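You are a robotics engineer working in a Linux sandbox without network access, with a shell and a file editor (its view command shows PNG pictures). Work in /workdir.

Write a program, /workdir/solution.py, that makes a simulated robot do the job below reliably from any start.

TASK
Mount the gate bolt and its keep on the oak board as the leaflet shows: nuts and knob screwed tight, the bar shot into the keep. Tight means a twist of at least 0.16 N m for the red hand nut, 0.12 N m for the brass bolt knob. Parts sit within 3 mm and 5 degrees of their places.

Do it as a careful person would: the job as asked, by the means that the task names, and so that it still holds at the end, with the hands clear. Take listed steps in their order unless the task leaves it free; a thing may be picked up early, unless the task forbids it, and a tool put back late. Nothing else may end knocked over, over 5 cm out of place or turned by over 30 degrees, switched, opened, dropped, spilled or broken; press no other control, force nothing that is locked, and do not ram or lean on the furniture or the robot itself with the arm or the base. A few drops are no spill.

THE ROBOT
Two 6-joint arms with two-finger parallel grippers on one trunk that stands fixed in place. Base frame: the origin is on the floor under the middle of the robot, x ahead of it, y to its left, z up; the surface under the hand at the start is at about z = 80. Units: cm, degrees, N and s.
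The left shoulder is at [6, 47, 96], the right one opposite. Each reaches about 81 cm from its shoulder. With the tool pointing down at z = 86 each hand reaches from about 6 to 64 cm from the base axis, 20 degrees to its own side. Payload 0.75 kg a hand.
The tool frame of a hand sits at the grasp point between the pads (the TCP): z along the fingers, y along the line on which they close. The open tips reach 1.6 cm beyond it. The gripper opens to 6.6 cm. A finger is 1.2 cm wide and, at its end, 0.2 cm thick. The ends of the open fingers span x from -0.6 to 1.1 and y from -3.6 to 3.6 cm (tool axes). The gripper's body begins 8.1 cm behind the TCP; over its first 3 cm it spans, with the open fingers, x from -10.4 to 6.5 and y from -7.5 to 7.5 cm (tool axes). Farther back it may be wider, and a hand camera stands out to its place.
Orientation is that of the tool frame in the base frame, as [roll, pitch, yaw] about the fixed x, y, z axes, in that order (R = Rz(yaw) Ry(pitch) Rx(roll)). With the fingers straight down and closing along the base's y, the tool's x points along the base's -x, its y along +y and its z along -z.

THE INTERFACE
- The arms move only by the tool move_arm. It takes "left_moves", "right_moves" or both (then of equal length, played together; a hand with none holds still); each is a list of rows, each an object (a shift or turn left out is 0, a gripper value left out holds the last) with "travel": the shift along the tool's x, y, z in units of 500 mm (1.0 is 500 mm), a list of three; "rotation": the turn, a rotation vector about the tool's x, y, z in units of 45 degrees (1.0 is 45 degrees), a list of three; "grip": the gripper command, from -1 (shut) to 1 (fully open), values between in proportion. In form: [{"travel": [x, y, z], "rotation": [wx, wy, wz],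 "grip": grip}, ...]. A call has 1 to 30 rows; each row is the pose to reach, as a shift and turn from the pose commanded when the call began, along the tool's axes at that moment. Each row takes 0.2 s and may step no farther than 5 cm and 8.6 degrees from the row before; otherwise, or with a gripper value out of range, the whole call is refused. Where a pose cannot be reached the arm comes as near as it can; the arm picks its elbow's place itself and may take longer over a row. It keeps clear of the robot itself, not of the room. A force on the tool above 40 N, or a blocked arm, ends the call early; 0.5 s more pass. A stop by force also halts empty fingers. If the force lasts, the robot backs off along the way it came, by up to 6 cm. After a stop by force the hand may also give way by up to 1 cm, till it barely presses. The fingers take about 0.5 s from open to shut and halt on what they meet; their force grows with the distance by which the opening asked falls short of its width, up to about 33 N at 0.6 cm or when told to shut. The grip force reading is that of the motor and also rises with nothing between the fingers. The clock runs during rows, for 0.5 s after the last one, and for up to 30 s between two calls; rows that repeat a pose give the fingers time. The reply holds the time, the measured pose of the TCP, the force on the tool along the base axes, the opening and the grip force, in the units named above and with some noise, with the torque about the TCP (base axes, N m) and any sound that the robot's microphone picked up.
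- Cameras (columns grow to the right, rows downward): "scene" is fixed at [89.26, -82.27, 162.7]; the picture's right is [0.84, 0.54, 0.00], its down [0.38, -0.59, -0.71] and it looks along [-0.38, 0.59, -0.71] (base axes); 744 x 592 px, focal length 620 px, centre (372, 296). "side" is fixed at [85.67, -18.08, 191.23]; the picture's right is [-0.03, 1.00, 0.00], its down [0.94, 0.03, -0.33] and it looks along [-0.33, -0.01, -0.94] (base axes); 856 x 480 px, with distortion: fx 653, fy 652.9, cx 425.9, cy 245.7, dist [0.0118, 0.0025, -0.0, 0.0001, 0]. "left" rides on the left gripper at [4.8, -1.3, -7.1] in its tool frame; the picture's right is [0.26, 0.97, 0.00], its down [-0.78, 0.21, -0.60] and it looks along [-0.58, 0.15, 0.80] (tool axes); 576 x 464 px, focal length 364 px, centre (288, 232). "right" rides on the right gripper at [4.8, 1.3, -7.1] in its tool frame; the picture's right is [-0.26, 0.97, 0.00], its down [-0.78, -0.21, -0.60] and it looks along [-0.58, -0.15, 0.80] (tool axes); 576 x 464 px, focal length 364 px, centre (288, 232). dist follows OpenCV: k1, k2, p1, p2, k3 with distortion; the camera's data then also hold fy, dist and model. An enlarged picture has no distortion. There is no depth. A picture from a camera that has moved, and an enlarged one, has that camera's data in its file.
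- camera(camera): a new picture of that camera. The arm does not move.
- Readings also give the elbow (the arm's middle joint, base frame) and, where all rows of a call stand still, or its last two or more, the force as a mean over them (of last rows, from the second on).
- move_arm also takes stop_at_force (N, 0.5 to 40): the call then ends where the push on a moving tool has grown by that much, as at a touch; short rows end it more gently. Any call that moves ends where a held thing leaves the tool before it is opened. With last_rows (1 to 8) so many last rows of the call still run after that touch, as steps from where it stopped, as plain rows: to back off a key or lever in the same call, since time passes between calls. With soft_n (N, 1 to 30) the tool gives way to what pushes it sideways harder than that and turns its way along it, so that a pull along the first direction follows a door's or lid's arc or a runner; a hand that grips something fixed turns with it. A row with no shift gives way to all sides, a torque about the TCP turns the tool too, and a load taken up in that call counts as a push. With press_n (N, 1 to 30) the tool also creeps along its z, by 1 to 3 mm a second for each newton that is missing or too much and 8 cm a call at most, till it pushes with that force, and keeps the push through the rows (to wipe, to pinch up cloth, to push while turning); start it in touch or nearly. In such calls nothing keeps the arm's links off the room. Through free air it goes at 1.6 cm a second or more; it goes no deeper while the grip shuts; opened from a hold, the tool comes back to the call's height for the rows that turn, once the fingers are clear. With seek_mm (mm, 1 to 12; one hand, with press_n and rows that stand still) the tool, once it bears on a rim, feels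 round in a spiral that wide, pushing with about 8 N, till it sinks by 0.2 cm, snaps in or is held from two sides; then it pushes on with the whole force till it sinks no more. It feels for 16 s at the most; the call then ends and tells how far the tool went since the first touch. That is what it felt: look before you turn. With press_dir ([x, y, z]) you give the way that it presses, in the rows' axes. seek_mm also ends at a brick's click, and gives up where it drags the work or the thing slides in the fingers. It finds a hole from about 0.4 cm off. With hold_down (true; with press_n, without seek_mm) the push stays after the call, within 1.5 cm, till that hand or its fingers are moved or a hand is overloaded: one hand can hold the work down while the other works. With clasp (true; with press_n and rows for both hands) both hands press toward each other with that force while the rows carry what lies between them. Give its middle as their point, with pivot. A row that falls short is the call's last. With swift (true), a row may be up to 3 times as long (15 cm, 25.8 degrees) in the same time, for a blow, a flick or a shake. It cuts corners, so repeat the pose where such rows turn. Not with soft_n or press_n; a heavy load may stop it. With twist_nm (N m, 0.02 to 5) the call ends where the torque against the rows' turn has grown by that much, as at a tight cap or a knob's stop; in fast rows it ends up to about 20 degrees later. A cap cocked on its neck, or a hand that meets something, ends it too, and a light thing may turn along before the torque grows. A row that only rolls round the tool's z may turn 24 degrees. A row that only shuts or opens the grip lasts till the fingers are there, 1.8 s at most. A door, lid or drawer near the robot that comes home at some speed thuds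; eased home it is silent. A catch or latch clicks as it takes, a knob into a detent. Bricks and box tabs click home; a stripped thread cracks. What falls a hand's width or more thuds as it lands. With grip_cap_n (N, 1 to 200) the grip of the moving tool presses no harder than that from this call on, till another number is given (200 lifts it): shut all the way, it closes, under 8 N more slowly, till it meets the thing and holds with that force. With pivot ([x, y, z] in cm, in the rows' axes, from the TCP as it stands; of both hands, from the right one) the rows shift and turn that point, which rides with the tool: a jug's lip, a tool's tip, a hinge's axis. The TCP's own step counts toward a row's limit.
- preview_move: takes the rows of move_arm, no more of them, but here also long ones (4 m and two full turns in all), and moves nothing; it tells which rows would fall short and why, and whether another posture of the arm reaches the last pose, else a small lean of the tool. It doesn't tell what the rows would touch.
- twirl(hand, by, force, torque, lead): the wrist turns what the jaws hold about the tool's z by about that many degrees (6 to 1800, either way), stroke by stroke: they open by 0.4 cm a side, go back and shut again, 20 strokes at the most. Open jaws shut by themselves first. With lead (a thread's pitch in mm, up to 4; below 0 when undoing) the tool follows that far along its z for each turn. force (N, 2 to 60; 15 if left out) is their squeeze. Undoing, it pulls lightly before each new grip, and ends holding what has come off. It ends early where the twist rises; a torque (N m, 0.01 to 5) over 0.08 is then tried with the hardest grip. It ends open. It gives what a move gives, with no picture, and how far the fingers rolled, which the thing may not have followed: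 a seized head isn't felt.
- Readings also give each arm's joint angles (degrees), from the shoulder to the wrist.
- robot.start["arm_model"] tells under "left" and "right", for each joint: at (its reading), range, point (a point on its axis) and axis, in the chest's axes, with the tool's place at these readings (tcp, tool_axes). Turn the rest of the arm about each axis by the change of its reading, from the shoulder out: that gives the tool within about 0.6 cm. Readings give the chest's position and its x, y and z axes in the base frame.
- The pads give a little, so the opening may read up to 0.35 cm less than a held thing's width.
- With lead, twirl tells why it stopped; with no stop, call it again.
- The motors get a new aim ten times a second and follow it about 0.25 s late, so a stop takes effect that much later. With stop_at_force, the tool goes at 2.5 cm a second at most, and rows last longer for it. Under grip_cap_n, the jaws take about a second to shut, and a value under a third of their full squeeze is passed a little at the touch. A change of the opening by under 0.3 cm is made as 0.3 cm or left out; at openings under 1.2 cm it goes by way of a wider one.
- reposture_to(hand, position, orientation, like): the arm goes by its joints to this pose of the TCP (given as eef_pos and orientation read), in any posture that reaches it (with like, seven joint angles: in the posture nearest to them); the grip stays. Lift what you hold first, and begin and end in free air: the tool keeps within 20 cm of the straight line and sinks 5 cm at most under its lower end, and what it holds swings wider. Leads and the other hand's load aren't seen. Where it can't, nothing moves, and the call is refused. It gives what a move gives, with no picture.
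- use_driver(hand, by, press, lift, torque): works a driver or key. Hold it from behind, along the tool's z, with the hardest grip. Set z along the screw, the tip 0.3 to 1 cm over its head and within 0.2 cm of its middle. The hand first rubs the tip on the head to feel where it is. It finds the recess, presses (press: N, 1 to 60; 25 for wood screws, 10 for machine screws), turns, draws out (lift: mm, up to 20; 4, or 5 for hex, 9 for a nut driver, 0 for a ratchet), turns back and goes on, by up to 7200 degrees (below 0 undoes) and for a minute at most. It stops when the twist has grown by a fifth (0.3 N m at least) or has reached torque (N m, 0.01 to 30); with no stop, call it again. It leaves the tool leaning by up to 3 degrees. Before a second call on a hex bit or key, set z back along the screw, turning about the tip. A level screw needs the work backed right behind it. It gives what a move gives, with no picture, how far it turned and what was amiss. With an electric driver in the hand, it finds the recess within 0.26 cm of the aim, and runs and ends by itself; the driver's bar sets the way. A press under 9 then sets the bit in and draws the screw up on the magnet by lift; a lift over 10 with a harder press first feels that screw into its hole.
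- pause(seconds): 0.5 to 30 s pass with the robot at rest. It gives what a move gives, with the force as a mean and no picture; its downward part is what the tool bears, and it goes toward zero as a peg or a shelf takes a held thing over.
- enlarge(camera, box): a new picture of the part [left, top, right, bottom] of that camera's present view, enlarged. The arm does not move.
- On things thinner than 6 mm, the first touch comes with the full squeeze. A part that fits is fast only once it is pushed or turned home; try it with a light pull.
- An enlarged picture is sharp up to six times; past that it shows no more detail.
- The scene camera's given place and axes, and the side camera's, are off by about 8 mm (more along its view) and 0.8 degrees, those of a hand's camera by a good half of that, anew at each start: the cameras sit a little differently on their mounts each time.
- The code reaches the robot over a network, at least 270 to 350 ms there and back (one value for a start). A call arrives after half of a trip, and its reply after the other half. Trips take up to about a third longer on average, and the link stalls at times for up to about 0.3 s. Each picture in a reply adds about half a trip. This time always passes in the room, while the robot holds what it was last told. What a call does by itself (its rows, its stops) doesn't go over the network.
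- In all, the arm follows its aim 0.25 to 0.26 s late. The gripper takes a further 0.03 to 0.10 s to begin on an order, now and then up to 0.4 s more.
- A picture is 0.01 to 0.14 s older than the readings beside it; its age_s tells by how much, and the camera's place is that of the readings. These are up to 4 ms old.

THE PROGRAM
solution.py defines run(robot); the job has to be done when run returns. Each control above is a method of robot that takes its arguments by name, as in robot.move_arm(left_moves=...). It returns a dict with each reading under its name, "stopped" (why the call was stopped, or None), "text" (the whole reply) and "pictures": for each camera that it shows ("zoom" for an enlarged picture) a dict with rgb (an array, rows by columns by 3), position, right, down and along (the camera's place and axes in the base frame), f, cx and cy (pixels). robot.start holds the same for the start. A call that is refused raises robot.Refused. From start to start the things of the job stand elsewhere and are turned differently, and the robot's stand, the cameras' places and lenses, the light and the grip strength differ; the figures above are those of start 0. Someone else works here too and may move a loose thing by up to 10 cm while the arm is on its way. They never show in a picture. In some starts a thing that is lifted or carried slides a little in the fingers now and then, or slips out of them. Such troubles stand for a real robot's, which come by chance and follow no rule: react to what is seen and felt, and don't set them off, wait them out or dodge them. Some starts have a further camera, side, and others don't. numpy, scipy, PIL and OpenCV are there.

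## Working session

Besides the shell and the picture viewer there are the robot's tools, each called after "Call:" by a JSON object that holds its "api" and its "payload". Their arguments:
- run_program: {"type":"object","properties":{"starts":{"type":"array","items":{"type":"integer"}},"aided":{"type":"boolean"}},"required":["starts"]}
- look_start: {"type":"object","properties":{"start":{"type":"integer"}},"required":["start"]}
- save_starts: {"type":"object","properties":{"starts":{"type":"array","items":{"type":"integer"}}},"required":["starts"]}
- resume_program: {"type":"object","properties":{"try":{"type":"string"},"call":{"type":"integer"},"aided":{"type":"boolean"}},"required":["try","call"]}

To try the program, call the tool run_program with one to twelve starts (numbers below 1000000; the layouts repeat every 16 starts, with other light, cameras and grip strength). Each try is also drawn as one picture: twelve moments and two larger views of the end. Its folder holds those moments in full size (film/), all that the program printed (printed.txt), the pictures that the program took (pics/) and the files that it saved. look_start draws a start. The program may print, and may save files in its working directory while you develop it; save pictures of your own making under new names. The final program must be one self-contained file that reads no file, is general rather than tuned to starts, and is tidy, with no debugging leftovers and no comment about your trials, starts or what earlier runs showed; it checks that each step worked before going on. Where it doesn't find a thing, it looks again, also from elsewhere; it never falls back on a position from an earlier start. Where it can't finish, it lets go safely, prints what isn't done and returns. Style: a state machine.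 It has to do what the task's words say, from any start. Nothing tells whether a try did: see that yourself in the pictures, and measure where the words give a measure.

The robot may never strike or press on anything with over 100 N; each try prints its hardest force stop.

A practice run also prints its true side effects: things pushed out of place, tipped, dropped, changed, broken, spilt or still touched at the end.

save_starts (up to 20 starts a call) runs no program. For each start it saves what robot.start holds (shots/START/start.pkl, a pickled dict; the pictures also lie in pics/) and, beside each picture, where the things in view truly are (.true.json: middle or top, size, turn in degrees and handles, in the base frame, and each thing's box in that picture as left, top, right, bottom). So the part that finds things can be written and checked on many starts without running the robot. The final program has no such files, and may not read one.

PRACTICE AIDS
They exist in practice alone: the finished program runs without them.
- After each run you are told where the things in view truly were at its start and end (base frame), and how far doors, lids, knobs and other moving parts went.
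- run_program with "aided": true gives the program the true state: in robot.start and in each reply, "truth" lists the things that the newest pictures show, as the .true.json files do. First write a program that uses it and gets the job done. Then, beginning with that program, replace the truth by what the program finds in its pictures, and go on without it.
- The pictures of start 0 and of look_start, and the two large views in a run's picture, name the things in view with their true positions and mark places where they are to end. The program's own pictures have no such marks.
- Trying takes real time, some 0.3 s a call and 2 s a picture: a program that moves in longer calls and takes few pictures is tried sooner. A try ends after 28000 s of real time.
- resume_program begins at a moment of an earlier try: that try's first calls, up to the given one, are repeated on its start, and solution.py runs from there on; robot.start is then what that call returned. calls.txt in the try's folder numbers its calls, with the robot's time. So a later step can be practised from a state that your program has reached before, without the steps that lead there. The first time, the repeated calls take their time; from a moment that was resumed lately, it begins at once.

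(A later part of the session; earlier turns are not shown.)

```bash
cd /workdir; cat dev/src/30_arm.py
```

```text
# ---------------------------------------------------------------- the arms

class Setback(Exception):
    """A step did not go as planned."""


class Chain:
    """An arm's six turning joints, from the robot's own description of them."""

    def __init__(self, start, side):
        model = start["arm_model"][side]
        chest = pose(squared_up(start["chest axes"]), start["chest position"])
        self.used = [i for i, (low, high) in enumerate(model["range"]) if high > low]
        self.low, self.high = np.array(model["range"])[self.used].T
        self.at = np.array(model["at"])[self.used]
        self.points = apply(chest, np.array(model["point"])[self.used])
        self.axes = unit(np.array(model["axis"])[self.used] @ chest[:3, :3].T)
        self.tool = chest @ pose(squared_up(model["tool_axes"]), model["tcp"])
        straight_wrist = np.r_[self.at[:3], 0, 0, 0]
        self.tool, self.axes, self.points = self.links(straight_wrist)
        self.at, self.shoulder = straight_wrist, self.points[1]
        self.wrist = apply(inv(self.tool), self.points[4])
        self.length = np.linalg.norm(np.diff(self.points[[1, 2, 4]], axis=0), axis=1).sum()

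    def links(self, q):
        """The tool's pose, the joints' axes and a point on each."""
        R, p, axes, points = np.eye(3), np.zeros(3), [], []
        for axis, point, change in zip(self.axes, self.points, q - self.at):
            axes.append(R @ axis)
            points.append(R @ point + p)
            step = rot(axis * change)
            R, p = R @ step, p + R @ (point - step @ point)
        return pose(R, p) @ self.tool, np.array(axes), np.array(points)

    def forward(self, q):
        return self.links(q)[0]

    def slopes(self, q):
        T, axes, points = self.links(q)
        return np.vstack([np.radians(np.cross(axes, T[:3, 3] - points)).T, axes.T])

    def polished(self, T, q):
        for _ in range(3):
            J = self.slopes(q)
            q = q + np.linalg.solve(J.T @ J + 1e-6 * np.eye(6), J.T @ difference(T, self.forward(q)))
        return q

    def solve(self, T, margin=4.0):
        """The joint angles for the pose T, elbow up and that far within their ranges, or None."""
        shoulder, elbow, wrist = self.points[[1, 2, 4]]
        upper, fore = elbow - shoulder, wrist - elbow
        goal = apply(T, self.wrist) - shoulder
        a, b = np.linalg.norm(upper), np.linalg.norm(fore)
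        cosine = (goal @ goal - a * a - b * b) / (2 * a * b)
        if abs(cosine) >= 1:
            return None
        base = angle_about(self.axes[0], upper + fore, goal)
        bend = np.degrees(np.arccos(cosine)) - angle(upper, fore)
        R0, R2 = rot(self.axes[0] * base), rot(self.axes[2] * bend)
        lift = angle_about(self.axes[1], upper + R2 @ fore, R0.T @ goal)
        B = np.stack([self.axes[3], self.axes[4], np.cross(self.axes[3], self.axes[4])], 1)
        W = B.T @ (R0 @ rot(self.axes[1] * lift) @ R2).T @ T[:3, :3] @ self.tool[:3, :3].T @ B
        hand = np.arctan2([W[1, 0], np.hypot(W[1, 0], W[2, 0]), W[0, 1]], [-W[2, 0], W[0, 0], W[0, 2]])
        q = self.at + np.r_[base, lift, bend, np.degrees(hand)]
        inside = (q > self.low + margin).all() and (q < self.high - margin).all()
        return q if inside and q[4] > 2.5 * margin and q[2] > 2.5 * margin else None


class Arm:
    """One arm, steered by its joints. Poses are true ones, as far as the calibration knows them."""

    FRICTION = np.array([0.12, 0.8, 0.28, 0.1, 0.1, 0.1])  # degrees by which each joint trails its aim
    GIVE = np.array([0, 0.17, 0.2, 0.5, 0.35, 0])  # degrees by which it gives, for a load of 1 N at 57 cm
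    LEARNING = np.array([0.7, 0.5, 0.25, 0.25, 0.15, 0.4])
    WIDEST = 6.6

    def __init__(self, robot, side):
        self.robot, self.side, self.sign = robot, side, 1 if side == "left" else -1
        self.chain = Chain(robot.start, side)
        self.offsets, self.heading, self.sag = np.zeros((3, 6))
        self.take(robot.start)
        self.aim, self.opening = self.read.copy(), self.WIDEST
        self.astray = False  # whether the robot may have set its aim elsewhere than self.aim
        self.held = self.grip = None  # a Thing with its pose in the tool's frame, and the Grip on it
        self.lens = View(robot.start["pictures"][side])
        self.mount = self.given_mount = inv(self.T) @ self.lens.given

    @property
    def q(self):
        return self.read + self.offsets

    @property
    def T(self):
        return self.chain.forward(self.q)

    @property
    def load(self):
        """The pose of what the hand holds."""
        return self.T @ self.held.T

    def take(self, reply):
        R = Rotation.from_euler("xyz", reply[f"{self.side}_orientation"], degrees=True).as_matrix()
        rough = np.array(reply[f"{self.side}_joint angles"])[self.chain.used]
        self.read = self.chain.polished(pose(R, reply[f"{self.side}_eef_pos"]), rough)
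        self.width, self.reply = reply[f"{self.side}_grip_width"], reply
        return reply

    def play(self, rows, **options):
        """One call of rows (shift, turn); true if a torque that was asked for ended it."""
        moves = [dict(travel=list(p / 50), rotation=list(w / 45), grip=self.opening / 3.3 - 1) for p, w in rows]
        try:
            stopped = self.take(self.robot.move_arm(**{f"{self.side}_moves": moves}, **options))["stopped"]
        except self.robot.Refused as refusal:
            raise Setback(f"a move of the {self.side} arm was refused: {refusal}")
        self.astray |= bool(stopped) or "out of reach" in self.reply["text"]
        if stopped:
            self.aim, self.heading = self.read.copy(), np.zeros(6)
            if "torque" not in stopped or "twist_nm" not in options:
                raise Setback(f"the {self.side} arm {stopped}")
        return bool(stopped)

    def realign(self):
        """Sets the robot's aim to self.aim outright; rows only ever shift it."""
        T, like = self.chain.forward(self.aim), self.reply[f"{self.side}_joint angles"]
        orientation = Rotation.from_matrix(T[:3, :3]).as_euler("xyz", degrees=True)
        with contextlib.suppress(self.robot.Refused):
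            self.take(self.robot.reposture_to(hand=self.side, position=list(T[:3, 3]), orientation=list(orientation),
                                              like=list(like)))
            self.astray, self.sag = False, self.sag * (self.GIVE > 0)

    def spaced(self, aims):
        """These aims, with more between those that are too far apart for one row."""
        steps = [self.aim]
        for aim in aims:
            d = difference(self.chain.forward(aim), self.chain.forward(steps[-1]))
            count = 1 + int(max(np.linalg.norm(d[:3]) / 4.5, np.linalg.norm(d[3:]) / 8.3))
            steps += list(np.linspace(steps[-1], aim, count + 1)[1:])
        return steps[1:]

    def send(self, aims, **options):
        aims = self.spaced(aims)
        while len(aims):
            start, rows, w = inv(self.chain.forward(self.aim)), [], np.zeros(3)
            for aim in aims[:30]:
                D = start @ self.chain.forward(aim)
                short = rotvec(D[:3, :3])
                w = min(short, short - 360 * unit(short), key=lambda v: np.linalg.norm(v - w))
                rows.append((D[:3, 3], w))
            if self.play(rows, **options):
                return True
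            self.aim, aims = aims[len(rows) - 1], aims[len(rows):]
        return False

    def follow(self, path, learn=True, **options):
        """Takes the joints along a path, each aimed ahead by what its friction and its load hold it back.
        Where the hand is to touch nothing, what it then misses is learnt as sag."""
        last, lead, aims = self.q, self.aim - self.read, []
        moved = np.zeros(6, bool)
        droop = self.held.kind.weight * self.chain.slopes(path[-1])[2] * self.GIVE if self.held else 0
        for i, q in enumerate(path):
            moving = np.abs(q - last) > 0.02
            self.heading, last = np.where(moving, np.sign(q - last), self.heading), np.where(moving, q, last)
            moved |= moving
            gain = 0.65 if i < len(path) - 1 else 1.0
            lead = lead + gain * moved * (self.heading * self.FRICTION + self.sag + droop - lead)
            aims.append(last - self.offsets + lead)
        stopped = self.send(aims, **options)
        if learn and not stopped:
            self.sag = self.sag + self.LEARNING * np.clip(path[-1] - self.q, -0.8, 0.8) * moved
        return stopped

    def roll(self, degrees, rests=1):
        """Turns the last joint alone, after the jaws have reached their opening."""
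        turns = np.r_[np.linspace(0, degrees, int(abs(degrees) / 22) + 2), [degrees] * rests]
        self.play([(np.zeros(3), w * Z) for w in turns])
        self.aim[5] += degrees
        self.heading[5] = np.sign(degrees)

    def joints_for(self, T):
        q = self.chain.solve(T, 0.5)
        if q is None:
            raise Setback(f"the {self.side} arm cannot reach that far")
        return self.chain.polished(T, q)

    def paced(self, route, speed):
        """Rows along a finely sampled route of joint angles, easing in and out; speed is in cm a row."""
        poses = [self.chain.forward(q) for q in route]
        steps = np.array([difference(b, a) for a, b in zip(poses, poses[1:])])
        effort = np.maximum(np.linalg.norm(steps[:, :3], axis=1) / speed,
                            np.linalg.norm(steps[:, 3:], axis=1) / min(6.5, 4 * speed))
        way = np.r_[0, np.cumsum(effort + 1e-6)]
        count = int(np.ceil(way[-1])) + 2
        pace = np.minimum(1, np.minimum(np.arange(1, count + 1) / 2, np.arange(count, 0, -1) / 2.5))
        marks = np.cumsum(pace) / pace.sum() * way[-1]
        return list(np.stack([np.interp(marks, way, joint) for joint in np.transpose(route)], 1))

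    def slide_to(self, T, speed=1.5, learn=True):
        """Moves the tool along a straight line."""
        start = self.T
        path = self.paced([self.q] + [self.joints_for(between(start, T, t / 8)) for t in range(1, 9)], speed)
        self.follow(path + path[-1:], learn)

    def miss(self, T, point=(0, 0, 0)):
        """How far a point of the tool, and the tool's turn, are from what the pose T asks."""
        return difference(T @ shift(point), self.T @ shift(point))

    def trim(self, T, point=(0, 0, 0), free=Z, slack=0.25):
        """A small step towards T. The point is held to its place across the direction free; the wrist,
        which has the least friction, does what is too fine for the large joints."""
        J = self.chain.slopes(self.q)
        J[:3] += np.radians(np.cross(J[3:].T, self.T[:3, :3] @ point)).T
        W = np.zeros((6, 6))
        W[:3, :3] = (np.eye(3) - np.outer(free, free)) / 0.02 + np.outer(free, free) / slack
        W[3:, 3:] = np.diag([1 / 0.7, 1 / 0.7, 1 / 0.25])
        effort = np.diag(np.array([0.2, 0.3, 0.3, 0.5, 0.5, 1.0]) ** -2)
        wanted, use = W @ self.miss(T, point), np.ones(6, bool)
        for _ in range(2):
            A = W @ J * use
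            step = np.linalg.solve(A.T @ A + effort, A.T @ wanted)
            use &= (np.abs(step) > [0.1, 0.25, 0.2, 0.04, 0.04, 0.08]) | (step * self.heading > 0.02)
        self.follow([self.q + step * t for t in (0.5, 0.85, 1, 1)])

    def settle(self, T, point=(0, 0, 0), free=Z, within=0.05, slack=0.25):
        """Trims until the point is that near its place; returns what is left."""
        for attempt in range(5):
            miss = self.miss(T, point)
            along = miss[:3] @ free
            across = np.linalg.norm(miss[:3] - along * free)
            if attempt == 4 or across < within + 0.012 * attempt and abs(along) < slack and np.abs(miss[3:]).max() < 1.2:
                return across
            self.trim(T, point, free, slack)

    def jaws(self, opening, force=200):
        self.opening = float(np.clip(opening, 0, self.WIDEST))
        self.play([(np.zeros(3), np.zeros(3))], grip_cap_n=force)

    @property
    def twist(self):
        """The torque with which the hand turns what it holds about the fingers' axis."""
        return -self.T[:3, 2] @ self.reply[f"{self.side}_moment"]

    def look(self, points=None, margin=0.6):
        """A picture from the hand's camera, enlarged round the given points if there are any."""
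        if points is None:
            picture = self.robot.camera(camera=self.side)["pictures"][self.side]
        else:
            lens = self.lens
            lens.T = self.T @ self.mount
            uv = np.clip(lens.project(points), 0, lens.size)
            pad = margin * lens.f / max(np.median(lens.depth(points)), 3.0)
            half = lens.size / 2 * np.clip(((np.ptp(uv, axis=0) + 2 * pad) / lens.size).max(), 0.2, 1.0)
            middle = np.clip((uv.min(0) + uv.max(0)) / 2, half, lens.size - half)
            box = [int(round(v)) for v in np.r_[middle - half, middle + half]]
            picture = self.robot.enlarge(camera=self.side, box=box)["pictures"]["zoom"]
        view = View(picture)
        self.read = self.chain.polished(view.given @ inv(self.given_mount), self.read)
        view.T, view.arm, view.read, view.width = self.T @ self.mount, self, self.read, self.width
        self.mask_fingers(view)
        return view

    def bulk(self, q, opening):
        """The hand and the forearm at these joint angles, as balls."""
        T, _, joints = self.chain.links(q)
        forearm = [[*(joints[4] + t * (joints[2] - joints[4])), 4] for t in (0, 0.25, 0.5, 0.75)]
        return np.vstack([placed(T, hand_balls(round(opening, 1), self.sign)), forearm])

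    def mask_fingers(self, view):
        T = view.T @ inv(self.mount)
        view.covered[:] = False
        for side in (-1, 1):
            tip, knuckle, root = (finger_corners(side, view.width, length) for length in (0, 4.0, 7.5))
            view.cover(apply(T, np.vstack([tip, knuckle, root])), 0.006 * view.f)
            view.cover(apply(T, np.vstack([knuckle, root, knuckle + [0, 5 * side, 0], root + [0, 3 * side, 0]])))
```

Call:
{"api": "run_program", "payload": {"starts": [32,33,37,39]}}

```text
start 32: the program ran to its end; ended at 1314 s after 601 calls; force stops 0; side effects: gb bolt is still touched; picture: runs/030_start32/film.png
truly, at the start (base frame, cm): bolt plate middle [40.2, 26.5, 82.7], turned -90.0 degrees; bolt keep middle [30.4, 26.0, 81.9], turned 18.0 degrees; square steel bar middle [50.3, 22.1, 80.6], turned -74.0 degrees; red hand nut middle [32.4, 15.9, 82.3], turned 136.0 degrees; red hand nut middle [37.8, -1.9, 81.4], turned -179.0 degrees; red hand nut middle [43.6, 11.9, 82.3], turned 64.0 degrees; brass bolt knob middle [50.4, 9.4, 81.2], turned 22.0 degrees; oak sample board middle [40.0, -15.0, 82.4], turned -90.0 degrees; gate bolt parts board middle [37.2, 17.5, 80.9], turned -90.0 degrees; twenty-two millimetre spanner middle [53.8, -3.9, 80.4], turned -88.0 degrees; blue padlock shackle middle [62.5, 22.5, 80.6], slid to 0.95 (shut 0.0, open 0.9); blue padlock middle [66.3, 24.2, 80.9], turned -65.0 degrees; small padlock shackle middle [69.6, -13.2, 85.2], slid to 0.8 (shut 0.0, open 0.8); twenty-four millimetre spanner middle [54.6, -31.5, 80.5], turned 91.0 degrees; blue padlock key middle [68.2, 25.1, 80.9], turned -65.0 degrees; small padlock middle [69.6, -13.2, 81.6], turned 145.0 degrees
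truly, at the end (base frame, cm): bolt plate middle [39.6, -13.7, 84.6], turned 91.0 degrees; bolt keep middle [39.7, -22.3, 84.6], turned -90.0 degrees; square steel bar middle [54.0, 24.2, 83.4], turned -75.0 degrees; red hand nut middle [37.7, -22.4, 85.3], turned -93.0 degrees; red hand nut middle [41.6, -12.7, 85.3], turned 66.0 degrees; red hand nut middle [37.6, -14.7, 85.3], turned -92.0 degrees; brass bolt knob middle [50.4, 9.4, 81.2], turned 22.0 degrees; blue padlock shackle middle [62.5, 22.5, 80.6], slid to 0.95 (shut 0.0, open 0.9); blue padlock middle [66.3, 24.2, 80.9], turned -65.0 degrees; blue padlock key middle [68.2, 25.1, 80.9], turned -65.0 degrees; gate bolt parts board middle [37.2, 17.5, 80.9], turned -90.0 degrees; big padlock key middle [81.0, 16.9, 80.1], turned 20.0 degrees; twenty-two millimetre spanner middle [53.8, -3.9, 80.4], turned -88.0 degrees; small padlock key middle [83.9, 11.8, 80.1], turned -20.0 degrees; vice jaw middle [62.0, 62.0, 87.0], slid to -0.0 (shut 0.0, open 8.0); seventeen millimetre spanner middle [77.1, -4.3, 80.3], turned -109.0 degrees
truly, parts that move: blue padlock shackle slides from 0 (shut) to 9 (open) mm: 9.5 at the start, 9.5 to 9.5 on the way, 9.5 at the end; small padlock shackle slides from 0 (shut) to 8 (open) mm: 8 at the start, 8 to 8 on the way, 8 at the end; big padlock shackle slides from 0 (shut) to 11 (open) mm: 10.5 at the start, 10.5 to 10.5 on the way, 10.5 at the end; vice jaw slides from 0 (shut) to 80 (open) mm: -0 at the start, -0 to -0 on the way, -0 at the end; green padlock shackle slides from 0 (shut) to 8 (open) mm: 8 at the start, 8 to 8 on the way, 8 at the end
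[540] bar, insert: the left arm cannot reach that far
[601] bar, insert: the left arm cannot reach that far
end 1313s todo 2

start 33: the program ran to its end; ended at 583 s after 297 calls; force stops 0; side effects: none; picture: runs/030_start33/film.png
truly, at the start (base frame, cm): bolt plate middle [36.4, 18.7, 82.7], turned -153.0 degrees; bolt keep middle [41.5, -8.7, 81.5], turned 2.0 degrees; square steel bar middle [27.0, 12.5, 82.3], turned -90.0 degrees; red hand nut middle [32.4, 4.6, 82.3], turned 17.0 degrees; red hand nut middle [20.4, -3.4, 81.4], turned 113.0 degrees; red hand nut middle [29.7, -4.8, 82.3], turned -20.0 degrees; brass bolt knob middle [27.0, -15.6, 81.2], turned -15.0 degrees; gate bolt parts board middle [32.0, 5.5, 80.9], turned -90.0 degrees; oak sample board middle [35.0, -25.0, 82.4], turned -90.0 degrees; twenty-two millimetre spanner middle [48.8, -13.9, 80.4], turned -88.0 degrees; blue padlock shackle middle [57.5, 12.5, 80.6], slid to 0.95 (shut 0.0, open 0.9); blue padlock middle [61.3, 14.2, 80.9], turned -65.0 degrees; blue padlock key middle [63.2, 15.1, 80.9], turned -65.0 degrees; twenty-four millimetre spanner middle [49.6, -41.5, 80.5], turned 91.0 degrees; small padlock shackle middle [64.6, -23.2, 85.2], slid to 0.8 (shut 0.0, open 0.8); small padlock middle [64.6, -23.2, 81.6], turned 145.0 degrees
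truly, at the end (base frame, cm): bolt plate middle [35.1, -23.0, 84.6], turned 90.0 degrees; bolt keep middle [35.3, -31.6, 85.6], turned -90.0 degrees; square steel bar middle [27.0, 12.5, 82.3], turned -90.0 degrees; red hand nut middle [32.4, 4.6, 82.3], turned 17.0 degrees; red hand nut middle [20.4, -3.4, 81.4], turned 113.0 degrees; red hand nut middle [29.7, -4.8, 82.3], turned -20.0 degrees; brass bolt knob middle [27.0, -15.6, 81.2], turned -15.0 degrees; oak sample board middle [35.0, -25.0, 82.4], turned -90.0 degrees; twenty-four millimetre spanner middle [49.6, -41.5, 80.5], turned 91.0 degrees; twenty-two millimetre spanner middle [48.8, -13.9, 80.4], turned -88.0 degrees; small padlock shackle middle [64.6, -23.2, 85.2], slid to 0.8 (shut 0.0, open 0.8); small padlock middle [64.6, -23.2, 81.6], turned 145.0 degrees; gate bolt leaflet middle [32.4, -63.2, 93.3], turned -93.0 degrees; large lock nut middle [52.0, -60.5, 81.3], turned -90.0 degrees; big padlock shackle middle [66.2, -48.4, 86.2], slid to 1.05 (shut 0.0, open 1.1); big padlock middle [66.3, -48.5, 81.9], turned -82.0 degrees
truly, parts that move: blue padlock shackle slides from 0 (shut) to 9 (open) mm: 9.5 at the start, 9.5 to 9.5 on the way, 9.5 at the end; small padlock shackle slides from 0 (shut) to 8 (open) mm: 8 at the start, 8 to 8 on the way, 8 at the end; big padlock shackle slides from 0 (shut) to 11 (open) mm: 10.5 at the start, 10.5 to 10.5 on the way, 10.5 at the end; vice jaw slides from 0 (shut) to 80 (open) mm: -0 at the start, -0 to -0 on the way, -0 at the end; vice screw bar turns from 0 (shut) to 200 (open) degrees: -0 at the start, -0 to -0 on the way, -0 at the end
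[140] bolt plate, seat: the bolt plate does not go on
[247] keep, check: the keep does not lie in its place
[297] keep, pick: the keep is not where it was
end 582s todo 6

start 37: the program ran to its end; ended at 969 s after 430 calls; force stops 0; side effects: gb nut2 is still touched; picture: runs/030_start37/film.png
truly, at the start (base frame, cm): bolt plate middle [43.9, 12.3, 82.4], turned 60.0 degrees; bolt keep middle [41.5, -11.0, 81.9], turned 129.0 degrees; square steel bar middle [28.3, 9.3, 81.6], turned -71.0 degrees; red hand nut middle [42.0, -2.0, 82.3], turned -90.0 degrees; red hand nut middle [49.8, -11.5, 81.4], turned -163.0 degrees; red hand nut middle [49.0, -5.1, 81.4], turned -46.0 degrees; brass bolt knob middle [27.5, -20.4, 81.2], turned 170.0 degrees; gate bolt parts board middle [37.0, 0.5, 80.9], turned -90.0 degrees; oak sample board middle [40.0, -30.0, 82.4], turned -90.0 degrees; twenty-two millimetre spanner middle [53.8, -18.9, 80.4], turned -88.0 degrees; twenty-four millimetre spanner middle [54.6, -46.5, 80.5], turned 91.0 degrees; blue padlock shackle middle [62.5, 7.5, 80.6], slid to 0.95 (shut 0.0, open 0.9); small padlock shackle middle [69.6, -28.2, 85.2], slid to 0.8 (shut 0.0, open 0.8); blue padlock middle [66.3, 9.2, 80.9], turned -65.0 degrees; small padlock middle [69.6, -28.2, 81.6], turned 145.0 degrees; blue padlock key middle [68.2, 10.1, 80.9], turned -65.0 degrees
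truly, at the end (base frame, cm): bolt plate middle [36.8, -30.3, 84.6], turned -99.0 degrees; bolt keep middle [35.4, -38.9, 84.6], turned 81.0 degrees; square steel bar middle [28.3, 9.3, 81.6], turned -71.0 degrees; red hand nut middle [34.6, -31.0, 85.3], turned -73.0 degrees; red hand nut middle [38.9, -29.6, 85.3], turned -129.0 degrees; red hand nut middle [35.3, -33.6, 88.4], turned 106.0 degrees; brass bolt knob middle [27.5, -20.4, 81.2], turned 170.0 degrees; oak sample board middle [36.5, -32.3, 82.4], turned -99.0 degrees; twenty-four millimetre spanner middle [54.6, -46.5, 80.5], turned 91.0 degrees; twenty-two millimetre spanner middle [53.8, -18.9, 80.4], turned -88.0 degrees; gate bolt leaflet middle [36.5, -68.5, 93.3], turned -90.0 degrees; small padlock shackle middle [69.6, -28.2, 85.2], slid to 0.8 (shut 0.0, open 0.8); gate bolt parts board middle [36.9, 0.4, 80.9], turned -90.0 degrees; small padlock middle [69.6, -28.2, 81.6], turned 145.0 degrees; large lock nut middle [57.0, -65.5, 81.3], turned -90.0 degrees; big padlock shackle middle [71.3, -53.4, 86.2], slid to 1.05 (shut 0.0, open 1.1)
truly, parts that move: blue padlock shackle slides from 0 (shut) to 9 (open) mm: 9.5 at the start, 9.5 to 9.5 on the way, 9.5 at the end; small padlock shackle slides from 0 (shut) to 8 (open) mm: 8 at the start, 8 to 8 on the way, 8 at the end; vice jaw slides from 0 (shut) to 80 (open) mm: -0 at the start, -0 to -0 on the way, -0 at the end; vice screw bar turns from 0 (shut) to 200 (open) degrees: -0 at the start, -0 to -0 on the way, -0 at the end; big padlock shackle slides from 0 (shut) to 11 (open) mm: 10.5 at the start, 10.5 to 10.5 on the way, 10.5 at the end
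[371] nut 3, seat: the right arm stopped in row 6 (right hand): the held thing left the tool; the commanded pose is now the measured one
[430] nut 3, seat: the oak board is not where it was
end 968s todo 3

start 39: the program ran to its end; ended at 1734 s after 781 calls; force stops 0; side effects: gb bolt is still touched; picture: runs/030_start39/film.png
truly, at the start (base frame, cm): bolt plate middle [35.0, 29.5, 82.7], turned -90.0 degrees; bolt keep middle [23.6, 8.0, 81.9], turned 7.0 degrees; square steel bar middle [25.2, 35.8, 81.5], turned -109.0 degrees; red hand nut middle [34.6, 17.3, 82.3], turned -102.0 degrees; red hand nut middle [47.6, 30.1, 81.4], turned -139.0 degrees; red hand nut middle [43.7, 23.4, 81.4], turned -146.0 degrees; brass bolt knob middle [22.8, -1.8, 81.2], turned -64.0 degrees; oak sample board middle [35.0, -10.0, 82.4], turned -90.0 degrees; gate bolt parts board middle [32.0, 20.5, 80.9], turned -90.0 degrees; twenty-two millimetre spanner middle [48.8, 1.1, 80.4], turned -88.0 degrees; blue padlock shackle middle [57.5, 27.5, 80.6], slid to 0.95 (shut 0.0, open 0.9); twenty-four millimetre spanner middle [49.6, -26.5, 80.5], turned 91.0 degrees; blue padlock middle [61.3, 29.2, 80.9], turned -65.0 degrees; small padlock shackle middle [64.6, -8.2, 85.2], slid to 0.8 (shut 0.0, open 0.8); vice jaw middle [57.0, 67.0, 87.0], slid to -0.0 (shut 0.0, open 8.0); blue padlock key middle [63.2, 30.1, 80.9], turned -65.0 degrees
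truly, at the end (base frame, cm): bolt plate middle [35.2, -7.6, 84.6], turned -90.0 degrees; bolt keep middle [35.1, -16.4, 84.6], turned -90.0 degrees; square steel bar middle [35.7, 7.8, 87.1], turned 91.0 degrees; red hand nut middle [37.2, -6.7, 85.3], turned -17.0 degrees; red hand nut middle [33.1, -16.4, 85.3], turned 0.0 degrees; red hand nut middle [33.1, -8.7, 85.3], turned -100.0 degrees; brass bolt knob middle [22.8, -1.8, 81.2], turned -64.0 degrees; twenty-two millimetre spanner middle [48.8, 1.1, 80.4], turned -88.0 degrees; gate bolt parts board middle [32.0, 20.7, 80.9], turned -90.0 degrees; oak sample board middle [35.1, -9.7, 82.4], turned -91.0 degrees; blue padlock shackle middle [57.5, 27.5, 80.6], slid to 0.95 (shut 0.0, open 0.9); small padlock shackle middle [64.6, -8.2, 85.2], slid to 0.8 (shut 0.0, open 0.8); small padlock middle [64.6, -8.2, 81.6], turned 145.0 degrees; blue padlock middle [61.3, 29.2, 80.9], turned -65.0 degrees; twenty-four millimetre spanner middle [49.6, -26.5, 80.5], turned 91.0 degrees; gate bolt leaflet middle [35.1, -49.2, 93.3], turned -99.0 degrees
truly, parts that move: blue padlock shackle slides from 0 (shut) to 9 (open) mm: 9.5 at the start, 9.5 to 9.5 on the way, 9.5 at the end; small padlock shackle slides from 0 (shut) to 8 (open) mm: 8 at the start, 8 to 8 on the way, 8 at the end; vice jaw slides from 0 (shut) to 80 (open) mm: -0 at the start, -0 to -0 on the way, -0 at the end; big padlock shackle slides from 0 (shut) to 11 (open) mm: 10.5 at the start, 10.5 to 10.5 on the way, 10.5 at the end; green padlock shackle slides from 0 (shut) to 8 (open) mm: 8 at the start, 8 to 8 on the way, 8 at the end; hasp turns from 0 (shut) to 175 (open) degrees: 0 at the start, 0 to 0 on the way, 0 at the end
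[82] bolt plate, check: the bolt plate does not lie in its place
[417] nut 2, tighten: the right hand closed to 0.0 cm, not on 2.4 cm
[491] nut 3, pick: the nut is not where it was
[694] bar, hand_over: the bar's hole is on another face
[781] bar, insert: the oak board is not where it was
end 1733s todo 2
```

```bash
cd /workdir; cat dev/src/60_plan.py
```

```text
# ---------------------------------------------------------------- grips, and the leaflet's steps

MOUNT, GIVE, CARRY = "mount", "give", "carry"


@dataclass(eq=False)
class Grip:
    T: np.ndarray  # the tool's pose in the part's frame
    width: float
    opening: float
    use: str  # to mount the part, to give it to the other hand, or only to carry it elsewhere
    cost: float


def grips(use, tips, approach, closing, width, opening, cost=0.0, leans=(0, 10, 20, 28, 36), slant=0):
    """Grips with the fingertips at a point, leaning either way about the line on which they close.
    With a slant they meet the part's faces askew, and tip it as they shut."""
    R = np.stack([np.cross(closing, approach), closing, approach], 1)
    return [Grip(pose(R, tips) @ shift(0, 0, -0.3 * np.sin(np.radians(abs(lean))) - width * abs(slant) / 120)
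                 @ turn(askew * X) @ turn(lean * Y) @ shift(-PAD), width, opening, use, cost + (lean / 20) ** 2)
            for lean in sorted({sign * lean for lean in leans for sign in (-1, 1)}) for askew in {-slant, slant}]


GRIPS = {
    PLATE: grips(MOUNT, (-4.7, 0, 0.6), -Z, Y, 1.94, 3.6, 0.3)
    + grips(MOUNT, (0, 0, -0.1), -Z, Y, 5.8, 6.6, 1.2, (0, 10, 20))
    + [grip for x in (-4.7, 4.7) for use, slant in ((GIVE, 0), (CARRY, 12))
       for grip in grips(use, (x, 0, 0.6), -Z, Y, 1.94, 3.8, 0.4 + slant / 6, slant=slant)],
    KEEP: grips(MOUNT, (0, 0, 1.1), -Z, Y, 1.94, 3.8) + grips(CARRY, (0, 0, 0.8), -Z, Y, 1.94, 3.8, 1.5, slant=12)
    + grips(CARRY, (0, 0, -0.05), -Z, X, 3.0, 4.6, 2.0),
    NUT: grips(MOUNT, (0, 0, 2.1), -Z, Y, 2.38, 4.0, leans=(0,))
    + grips(CARRY, (0, 0, 1.9), -Z, Y, 2.38, 4.0, 0.3, leans=(10, 20, 28, 36))
    + grips(GIVE, (0.4, 0, 0.7), X, Y, 1.3, 3.0) + grips(GIVE, (0, 0, 1.0), Z, Y, 1.3, 3.0),
    KNOB: grips(MOUNT, (0, 0, 3.45), -Z, Y, 2.5, 4.1, leans=(0,)) + grips(GIVE, (0.4, 0, 1.7), X, Y, 1.1, 3.0),
    BAR: grips(MOUNT, (-1.2, 0, -0.3), -Z, Y, 1.3, 3.2)
    + [grip for x in (-2.2, 2.2) for approach, closing in ((Y, Z), (-Y, Z), (Z, Y))
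       for grip in grips(GIVE, x * X + 0.35 * approach, approach, closing, 1.3, 3.2, leans=(0, 14, 28))]
    + [grip for x in (-4, 0, 4) for approach, closing in ((Y, Z), (-Y, Z), (Z, Y), (-Z, Y))
       for grip in grips(CARRY, x * X + 0.35 * approach, approach, closing, 1.3, 3.4, 2 + abs(x) / 2, (0, 20, 34), 12)],
}
BAR_ENDS = grips(CARRY, (-7.6, 0, -0.25), -Z, Y, 1.3, 3.2, leans=(0, 10, 20, 28))
BAR_NUDGES = grips(CARRY, (-9.7, 0, -0.3), -Z, Y, 0.0, 0.0, leans=(0, 10, 20, 28))
ROUND = NUT, KNOB


def spins(kind):
    """The turns that leave a part looking the same."""
    return [turn(a * Z) for a in range(0, 360, 20)] if kind in ROUND else ABOUT


def levelled(kind, T):
    """A round part's pose, put quite upright if it nearly is, or else with its y level."""
    axis = T[:3, 2]
    if kind not in ROUND:
        return T
    if abs(axis[2]) > 0.97:
        about = shift(0, 0, 2.3)
        return pose(swing(axis, Z * np.sign(axis[2])) @ T[:3, :3], apply(T, about[:3, 3])) @ inv(about)
    y = unit(np.cross(Z, axis))
    T = pose(np.stack([np.cross(y, axis), y, axis], 1), T[:3, 3])
    return shift(0, 0, max(0.0, TABLE - 0.3 - corners(kind.boxes, T)[:, 2].min())) @ T


def alike(kind, T, known):
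    """Of the poses in which a part looks as it does at T, the one nearest to a known pose."""
    if kind in ROUND:
        return pose(swing(known[:3, 2], T[:3, 2]) @ known[:3, :3], T[:3, 3])
    return max((T @ spin for spin in ABOUT), key=lambda A: A[:3, 0] @ known[:3, 0])


def gripped(kind, T):
    """A part's pose in the tool's frame once the fingers have squared and centred it."""
    if kind in ROUND:
        R = swing(T[:3, 2], unit(T[:3, 2] * [1, 0, 1]))
    else:
        axis = max(T[:3, :3].T, key=lambda a: abs(a[1]))
        R = swing(axis, Y * np.sign(axis[1]))
    T = shift(PAD) @ pose(R) @ shift(-PAD) @ T
    return shift(0, -T[1, 3], 0) @ T


@dataclass(eq=False)
class Step:
    name: str
    kind: Kind
    place: np.ndarray  # on the oak board
    entry: float = 0.0  # how high over its place the part first meets the studs, or the hole
    thread: float = 0.0  # how much of that is screwed
    torque: float = 0.0

    @property
    def way(self):
        """The poses on the oak board through which the hand takes the part without letting go."""
        if self.kind is BAR:
            return [shift(x, 0, BAR_Z) for x in (BAR_START, BAR_BALANCED)]
        return [self.place @ shift(0, 0, self.thread)]


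BAR_X, BAR_Z, BAR_START, BAR_BALANCED, REAR_GUIDE, PITCH = 0.0, 0.95, -17.25, -9.45, PLATE_X - 6, 0.1
GATES = np.array([REAR_GUIDE, PLATE_X + 4, KEEP_X - 1]) - 8.5  # where the bar's middle is as its nose meets a guide
STEPS = [Step("bolt plate", PLATE, shift(PLATE_X, 0, 0), STUD_TOP), Step("keep", KEEP, shift(KEEP_X, 0, 0), STUD_TOP),
         *(Step(f"nut {i + 1}", NUT, shift(*xy, SHEET), 0.9, 0.7, 0.28) for i, xy in enumerate(STUDS)),
         Step("bar", BAR, shift(BAR_X, 0, BAR_Z)), Step("knob", KNOB, shift(BAR_X, 0, BAR_Z - 0.05), 0.7, 0.4, 0.22)]


# ---------------------------------------------------------------- planning

HOVER = 6.0
FINE = tuple(np.r_[0:3:0.2, 3:6:0.6])


class Room:
    """The table, the robot's stand, boxes on the table and, as balls, the other arm."""

    def __init__(self, boxes, balls=None):
        boxes = [box((-200, -200, 0), (200, 200, TABLE)), box((-50, -60, 0), (18.8, 60, 83.5)), *boxes]
        self.inverse = np.array([inv(middle)[:3] for middle, _ in boxes])
        self.half, self.balls = np.array([half for _, half in boxes]), balls

    def gaps(self, balls):
        d = np.abs(self.inverse @ np.c_[balls[:, :3], np.ones(len(balls))].T) - self.half[..., None]
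        d = np.linalg.norm(np.maximum(d, 0), axis=1) + np.minimum(d.max(1), 0)
        gaps = d.min(0) - balls[:, 3]
        return gaps if self.balls is None else np.minimum(gaps, apart(balls, self.balls))


def leeway(gaps, balls, T):
    """The least share of the gap that a hand at T should keep; the fingertips may all but touch."""
    back = (apply(T, PAD) - balls[:, :3]) @ T[:3, 2]
    slack = np.maximum(0.5 - 0.2 * back, 0)
    return ((gaps + slack) / (np.clip(0.2 + 0.16 * back, 0.2, 2.5) + slack)).min()


def crowding(share):
    return 12 * max(0.0, 1 - share) ** 2 if share > 0.1 else np.inf


def stretch(arm, T):
    """What it costs in reach to have the tool at a pose, or at each of many."""
    wrist = T[..., :3, :3] @ arm.chain.wrist + T[..., :3, 3]
    spare = arm.chain.length - np.linalg.norm(wrist - arm.chain.shoulder, axis=-1)
    return np.where(spare > 0.7, (np.maximum(8 - spare, 0) / 3) ** 2, np.inf)


def strain(arm, T, opening, room, back=HOVER):
    """What it costs to work with the tool at a pose, coming from behind it and going off upwards."""
    cost = stretch(arm, T)
    joints = [arm.chain.solve(A, margin) if np.isfinite(cost) else None
              for A, margin in ((T, 7), (T @ shift(0, 0, -back), 3), (shift(0, 0, back / 2) @ T, 3))]
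    if any(q is None for q in joints) or np.ptp(joints, axis=0).max() > 45:
        return np.inf
    balls = [arm.bulk(q, opening) for q in joints[:2]]
    share = min(leeway(room.gaps(b), b, T) for b in balls)
    return cost + crowding(share) + (joints[0][5] / 170) ** 4 + 3 * (1 - ramp(joints[0][4], 20, 45))


def cheapest(bounds, exact, limit=150):
    """The least of exact(i), a cost with what goes with it; bounds[i] is known not to exceed that cost."""
    best = np.inf, None
    for i in np.argsort(bounds)[:limit]:
        if bounds[i] >= best[0] - 0.05:
            break
        best = min(best, exact(i), key=lambda found: found[0])
    return best


def from_over(T):
    """Whether a tool pose suits a thing that lies on the table."""
    return T[2, 2] < -0.7 and abs(T[2, 1]) < 0.36


@dataclass(eq=False)
class Pick:
    arm: Arm
    thing: Thing
    spin: np.ndarray
    grip: Grip
    cost: float = 0.0
    spot: np.ndarray = None  # where the part is to be set down again, if it can't go on in this grip

    @property
    def T(self):
        return self.spin @ self.grip.T


class Planner:
    """Chooses how the part for one step gets into a hand that can mount it."""

    RELAY, HANDOVER = 4.0, 8.0

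    def __init__(self, bench, arms, step):
        self.bench, self.arms, self.step, self.kind = bench, arms, step, step.kind
        self.room = Room(bench.boxes(step.name))
        self.onward = functools.cache(self.onward)

    def mounting(self, arm, G, opening):
        """The cost of mounting a part that is held with the tool at G in its frame, and the part's spin."""
        costs = [np.mean([strain(arm, self.bench.oak.T @ T @ spin @ G, opening, self.room, 4.0) for T in self.step.way])
                 for spin in spins(self.kind)[:1 if self.kind is BAR else None]]
        lean = angle(G[:3, 2], -Z) / (20 if self.kind is BAR else 13)
        return 1.5 * min(costs) + lean ** 2, spins(self.kind)[np.argmin(costs)]

    def farthest(self, arm, G, opening, x):
        """How far on the oak board a hand at G in the bar's frame can take the bar's middle from x."""
        for x in np.arange(x, BAR_X + 0.2, 0.1):
            T = self.bench.oak.T @ shift(x + 0.1, 0, BAR_Z) @ G
            q, balls = arm.chain.solve(T), placed(T, hand_balls(opening, arm.sign, FINE))
            if q is None or self.room.gaps(balls[balls[:, 2] > T[2, 3] - 0.8]).min() < 0.2:
                break
        return min(x, BAR_X)

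    def pushing(self, options, x):
        """The best of these grips, and the arm for it, to move the bar on from x."""
        def cost(arm, grip):
            end = self.farthest(arm, grip.T, grip.width, x)
            way = [self.bench.oak.T @ shift(at, 0, BAR_Z) @ grip.T for at in (x, max(x, end - 0.6))]
            useless = np.inf if end < min(x + 1, BAR_X) else 0
            return useless + grip.cost + BAR_X - end + sum(strain(arm, T, grip.opening, self.room, 4.0) for T in way)

        picks = [Pick(arm, None, np.eye(4), grip, cost(arm, grip)) for arm in self.arms for grip in options]
        return min((pick for pick in picks if np.isfinite(pick.cost)), key=lambda pick: pick.cost, default=None)

    def arc(self, arm, grip):
        """The longest run of spins, in degrees from first to last, through which a hand can screw the part."""
        found = []
        for spin in range(0, 360, 5):
            T = self.bench.oak.T @ self.step.place @ turn(spin * Z) @ grip.T
            q, clear = arm.chain.solve(T, 7), False
            if q is not None:
                balls = arm.bulk(q, grip.opening)
                clear = leeway(self.room.gaps(balls), balls, T) > 0.35
                found.append((q[5], spin, clear))
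        runs = [list(run) for clear, run in itertools.groupby(sorted(found), lambda f: f[2]) if clear]
        run = max(runs, key=len, default=[(0, 0)])
        return run[0][1], run[0][1] - 5 * (len(run) - 1)

    def meeting(self, giver, G, opening):
        """The cost of handing a part over, with the part's pose for that and the taker's spin and grip."""
        taker, = (arm for arm in self.arms if arm is not giver)
        giving, takes = placed(G, hand_balls(opening, giver.sign, FINE)), []
        for spin, grip in itertools.product(spins(self.kind), GRIPS[self.kind]):
            if grip.use == MOUNT:
                balls = placed(spin @ grip.T, hand_balls(grip.opening, taker.sign, FINE))
                cost = crowding(leeway(apart(balls, giving) - 0.5, balls, spin @ grip.T))
                if np.isfinite(cost):
                    takes.append(Pick(taker, None, spin, grip, cost + grip.cost + self.onward(taker, grip)))
        if not takes:
            return np.inf, None
        x = max(self.bench.front + 8, 34)
        hands = np.array([shift(x, y, TABLE + 11) @ turn(bearing * Z) @ turn(-giver.sign * lean * X)
                          @ pointing_down((0, 0, 0), roll) for y in (-4, 4) for bearing in (-25, 0, 25)
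                          for lean in (25, 35, 45, 55, 65, 75) for roll in range(0, 360, 15)])
        parts = hands @ inv(G)
        taking = parts[:, None] @ np.array([take.T for take in takes])
        extra = 3 * (1 + hands[:, None, 2, 2]) ** 2 + 3 * (1 + taking[..., 2, 2]) ** 2 + [t.cost for t in takes]

        def exact(index):
            i, j = np.unravel_index(index, extra.shape)
            cost = strain(giver, hands[i], opening, self.room)
            cost += strain(taker, taking[i, j], takes[j].grip.opening, self.room) if np.isfinite(cost) else 0
            return cost + extra[i, j], (parts[i], takes[j])

        return cheapest((extra + stretch(giver, hands)[:, None] + stretch(taker, taking)).ravel(), exact)

    def onward(self, arm, grip):
        """The cost of all that follows once that arm has the part in that grip."""
        if grip.use == MOUNT:
            return self.mounting(arm, grip.T, grip.opening)[0]
        return self.HANDOVER + self.meeting(arm, grip.T, grip.opening)[0] if grip.use == GIVE else np.inf

    def picks(self, thing):
        """All ways of taking a part as it lies, wherever that may be."""
        lying = self.kind in ROUND and abs(thing.T[2, 2]) < 0.97
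        turns = [(turn(a * Z), abs(a) / 10) for a in (0, -18, 18)] if lying else [(T, 0) for T in spins(self.kind)]
        return [Pick(arm, thing, spin, grip, grip.cost + cost) for spin, cost in turns for grip in GRIPS[self.kind]
                if from_over(thing.T @ spin @ grip.T) for arm in self.arms]

    def best_of(self, picks, T, room):
        """The cheapest of these picks on a part at the pose T."""
        def exact(i):
            return picks[i].cost + strain(picks[i].arm, T @ picks[i].T, picks[i].grip.opening, room), picks[i]

        return cheapest([pick.cost + stretch(pick.arm, T @ pick.T) for pick in picks], exact, 40)

    def spots(self, thing):
        """Poses in which a part can be set down much as it lies, each with a cost for uneven ground."""
        T, bench = thing.T, self.bench
        up = max((sign * axis for axis in T[:3, :3].T for sign in (-1, 1)), key=lambda axis: axis[2])
        R = T[:3, :3] if self.kind in ROUND else swing(up, Z) @ T[:3, :3]
        P = corners(self.kind.boxes, pose(R))
        rest = pose(R, -np.r_[(P.min(0) + P.max(0))[:2] / 2, P[:, 2].min()])
        ground, poses, costs = bench.ground(thing), [], []
        for yaw in range(0, 360, 20):
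            outline = footprint(self.kind.boxes, turn(yaw * Z) @ rest, 2) > 0.1
            wider = cv2.dilate(outline.astype("u1"), np.ones((3, 3)))
            high, low = cv2.dilate(ground, wider), cv2.erode(ground, wider)
            if self.kind in (PLATE, BAR):
                xy = (np.indices(outline.shape).T - len(outline) // 2) @ (rot(yaw * Z) @ R)[:2, :2]
                quarters = [outline & (a * xy[..., 0] > 1.5) & (b * xy[..., 1] > (1.5 if self.kind is PLATE else -9))
                            for a in (-1, 1) for b in (-1, 1)]
                low = np.min([cv2.dilate(ground, quarter.astype("u1")) for quarter in quarters], 0)
            free = (high < 4) & (high - low < (1.0 if self.kind in (PLATE, BAR) else 0.1))
            free[1::2] = free[:, 1::2] = False
            places = np.tile(turn(yaw * Z) @ rest, (free.sum(), 1, 1))
            places[:, :3, 3] += bench.grid[free] + high[free, None] * Z
            poses.append(places)
            costs.append(4 * (high - low)[free] + 2 * ramp(bench.front - bench.grid[free, 0], -10, -3))
        return np.concatenate(poses), np.concatenate(costs), Thing(self.kind, rest)

    def relay(self, thing, firsts, room, onward=True):
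        """The cheapest of these picks together with a spot for the part, from which it can go on if that is asked."""
        poses, costs, resting = self.spots(thing)
        costs = costs + 0.02 * np.linalg.norm(poses[:, :3, 3] - thing.T[:3, 3], axis=1)
        legs = [firsts, self.with_onward(self.picks(resting))] if onward else [firsts]
        bounds = costs + sum(np.min([p.cost + stretch(p.arm, poses @ p.T) for p in picks] or np.inf, 0)
                             for picks in legs)

        def exact(i):
            found = [self.best_of(picks, poses[i], room) for picks in legs]
            return costs[i] + sum(cost for cost, _ in found), found[0][1] and replace(found[0][1], spot=poses[i])

        return cheapest(bounds, exact)

    def with_onward(self, picks):
        picks = [replace(pick, cost=pick.cost + self.onward(pick.arm, pick.grip)) for pick in picks]
        return [pick for pick in picks if np.isfinite(pick.cost)]

    def fetch(self, things):
        """The best pick among these parts, or None."""
        best, options = (np.inf, None), []
        for thing in things:
            room = Room(self.bench.boxes(thing))
            picks = [replace(p, cost=p.cost + strain(p.arm, thing.T @ p.T, p.grip.opening, room))
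                     for p in self.picks(thing)]
            picks = sorted((pick for pick in picks if np.isfinite(pick.cost)), key=lambda pick: pick.cost)
            best = min([best] + [(pick.cost, pick) for pick in self.with_onward(picks)], key=lambda f: f[0])
            options += [(thing, picks[:30], room)] if picks else []
        for thing, picks, room in options:
            if picks[0].cost + self.RELAY < best[0]:
                cost, pick = self.relay(thing, picks, room)
                best = min(best, (cost + self.RELAY, pick), key=lambda f: f[0])
        return best[1] and replace(best[1], cost=best[0])
```

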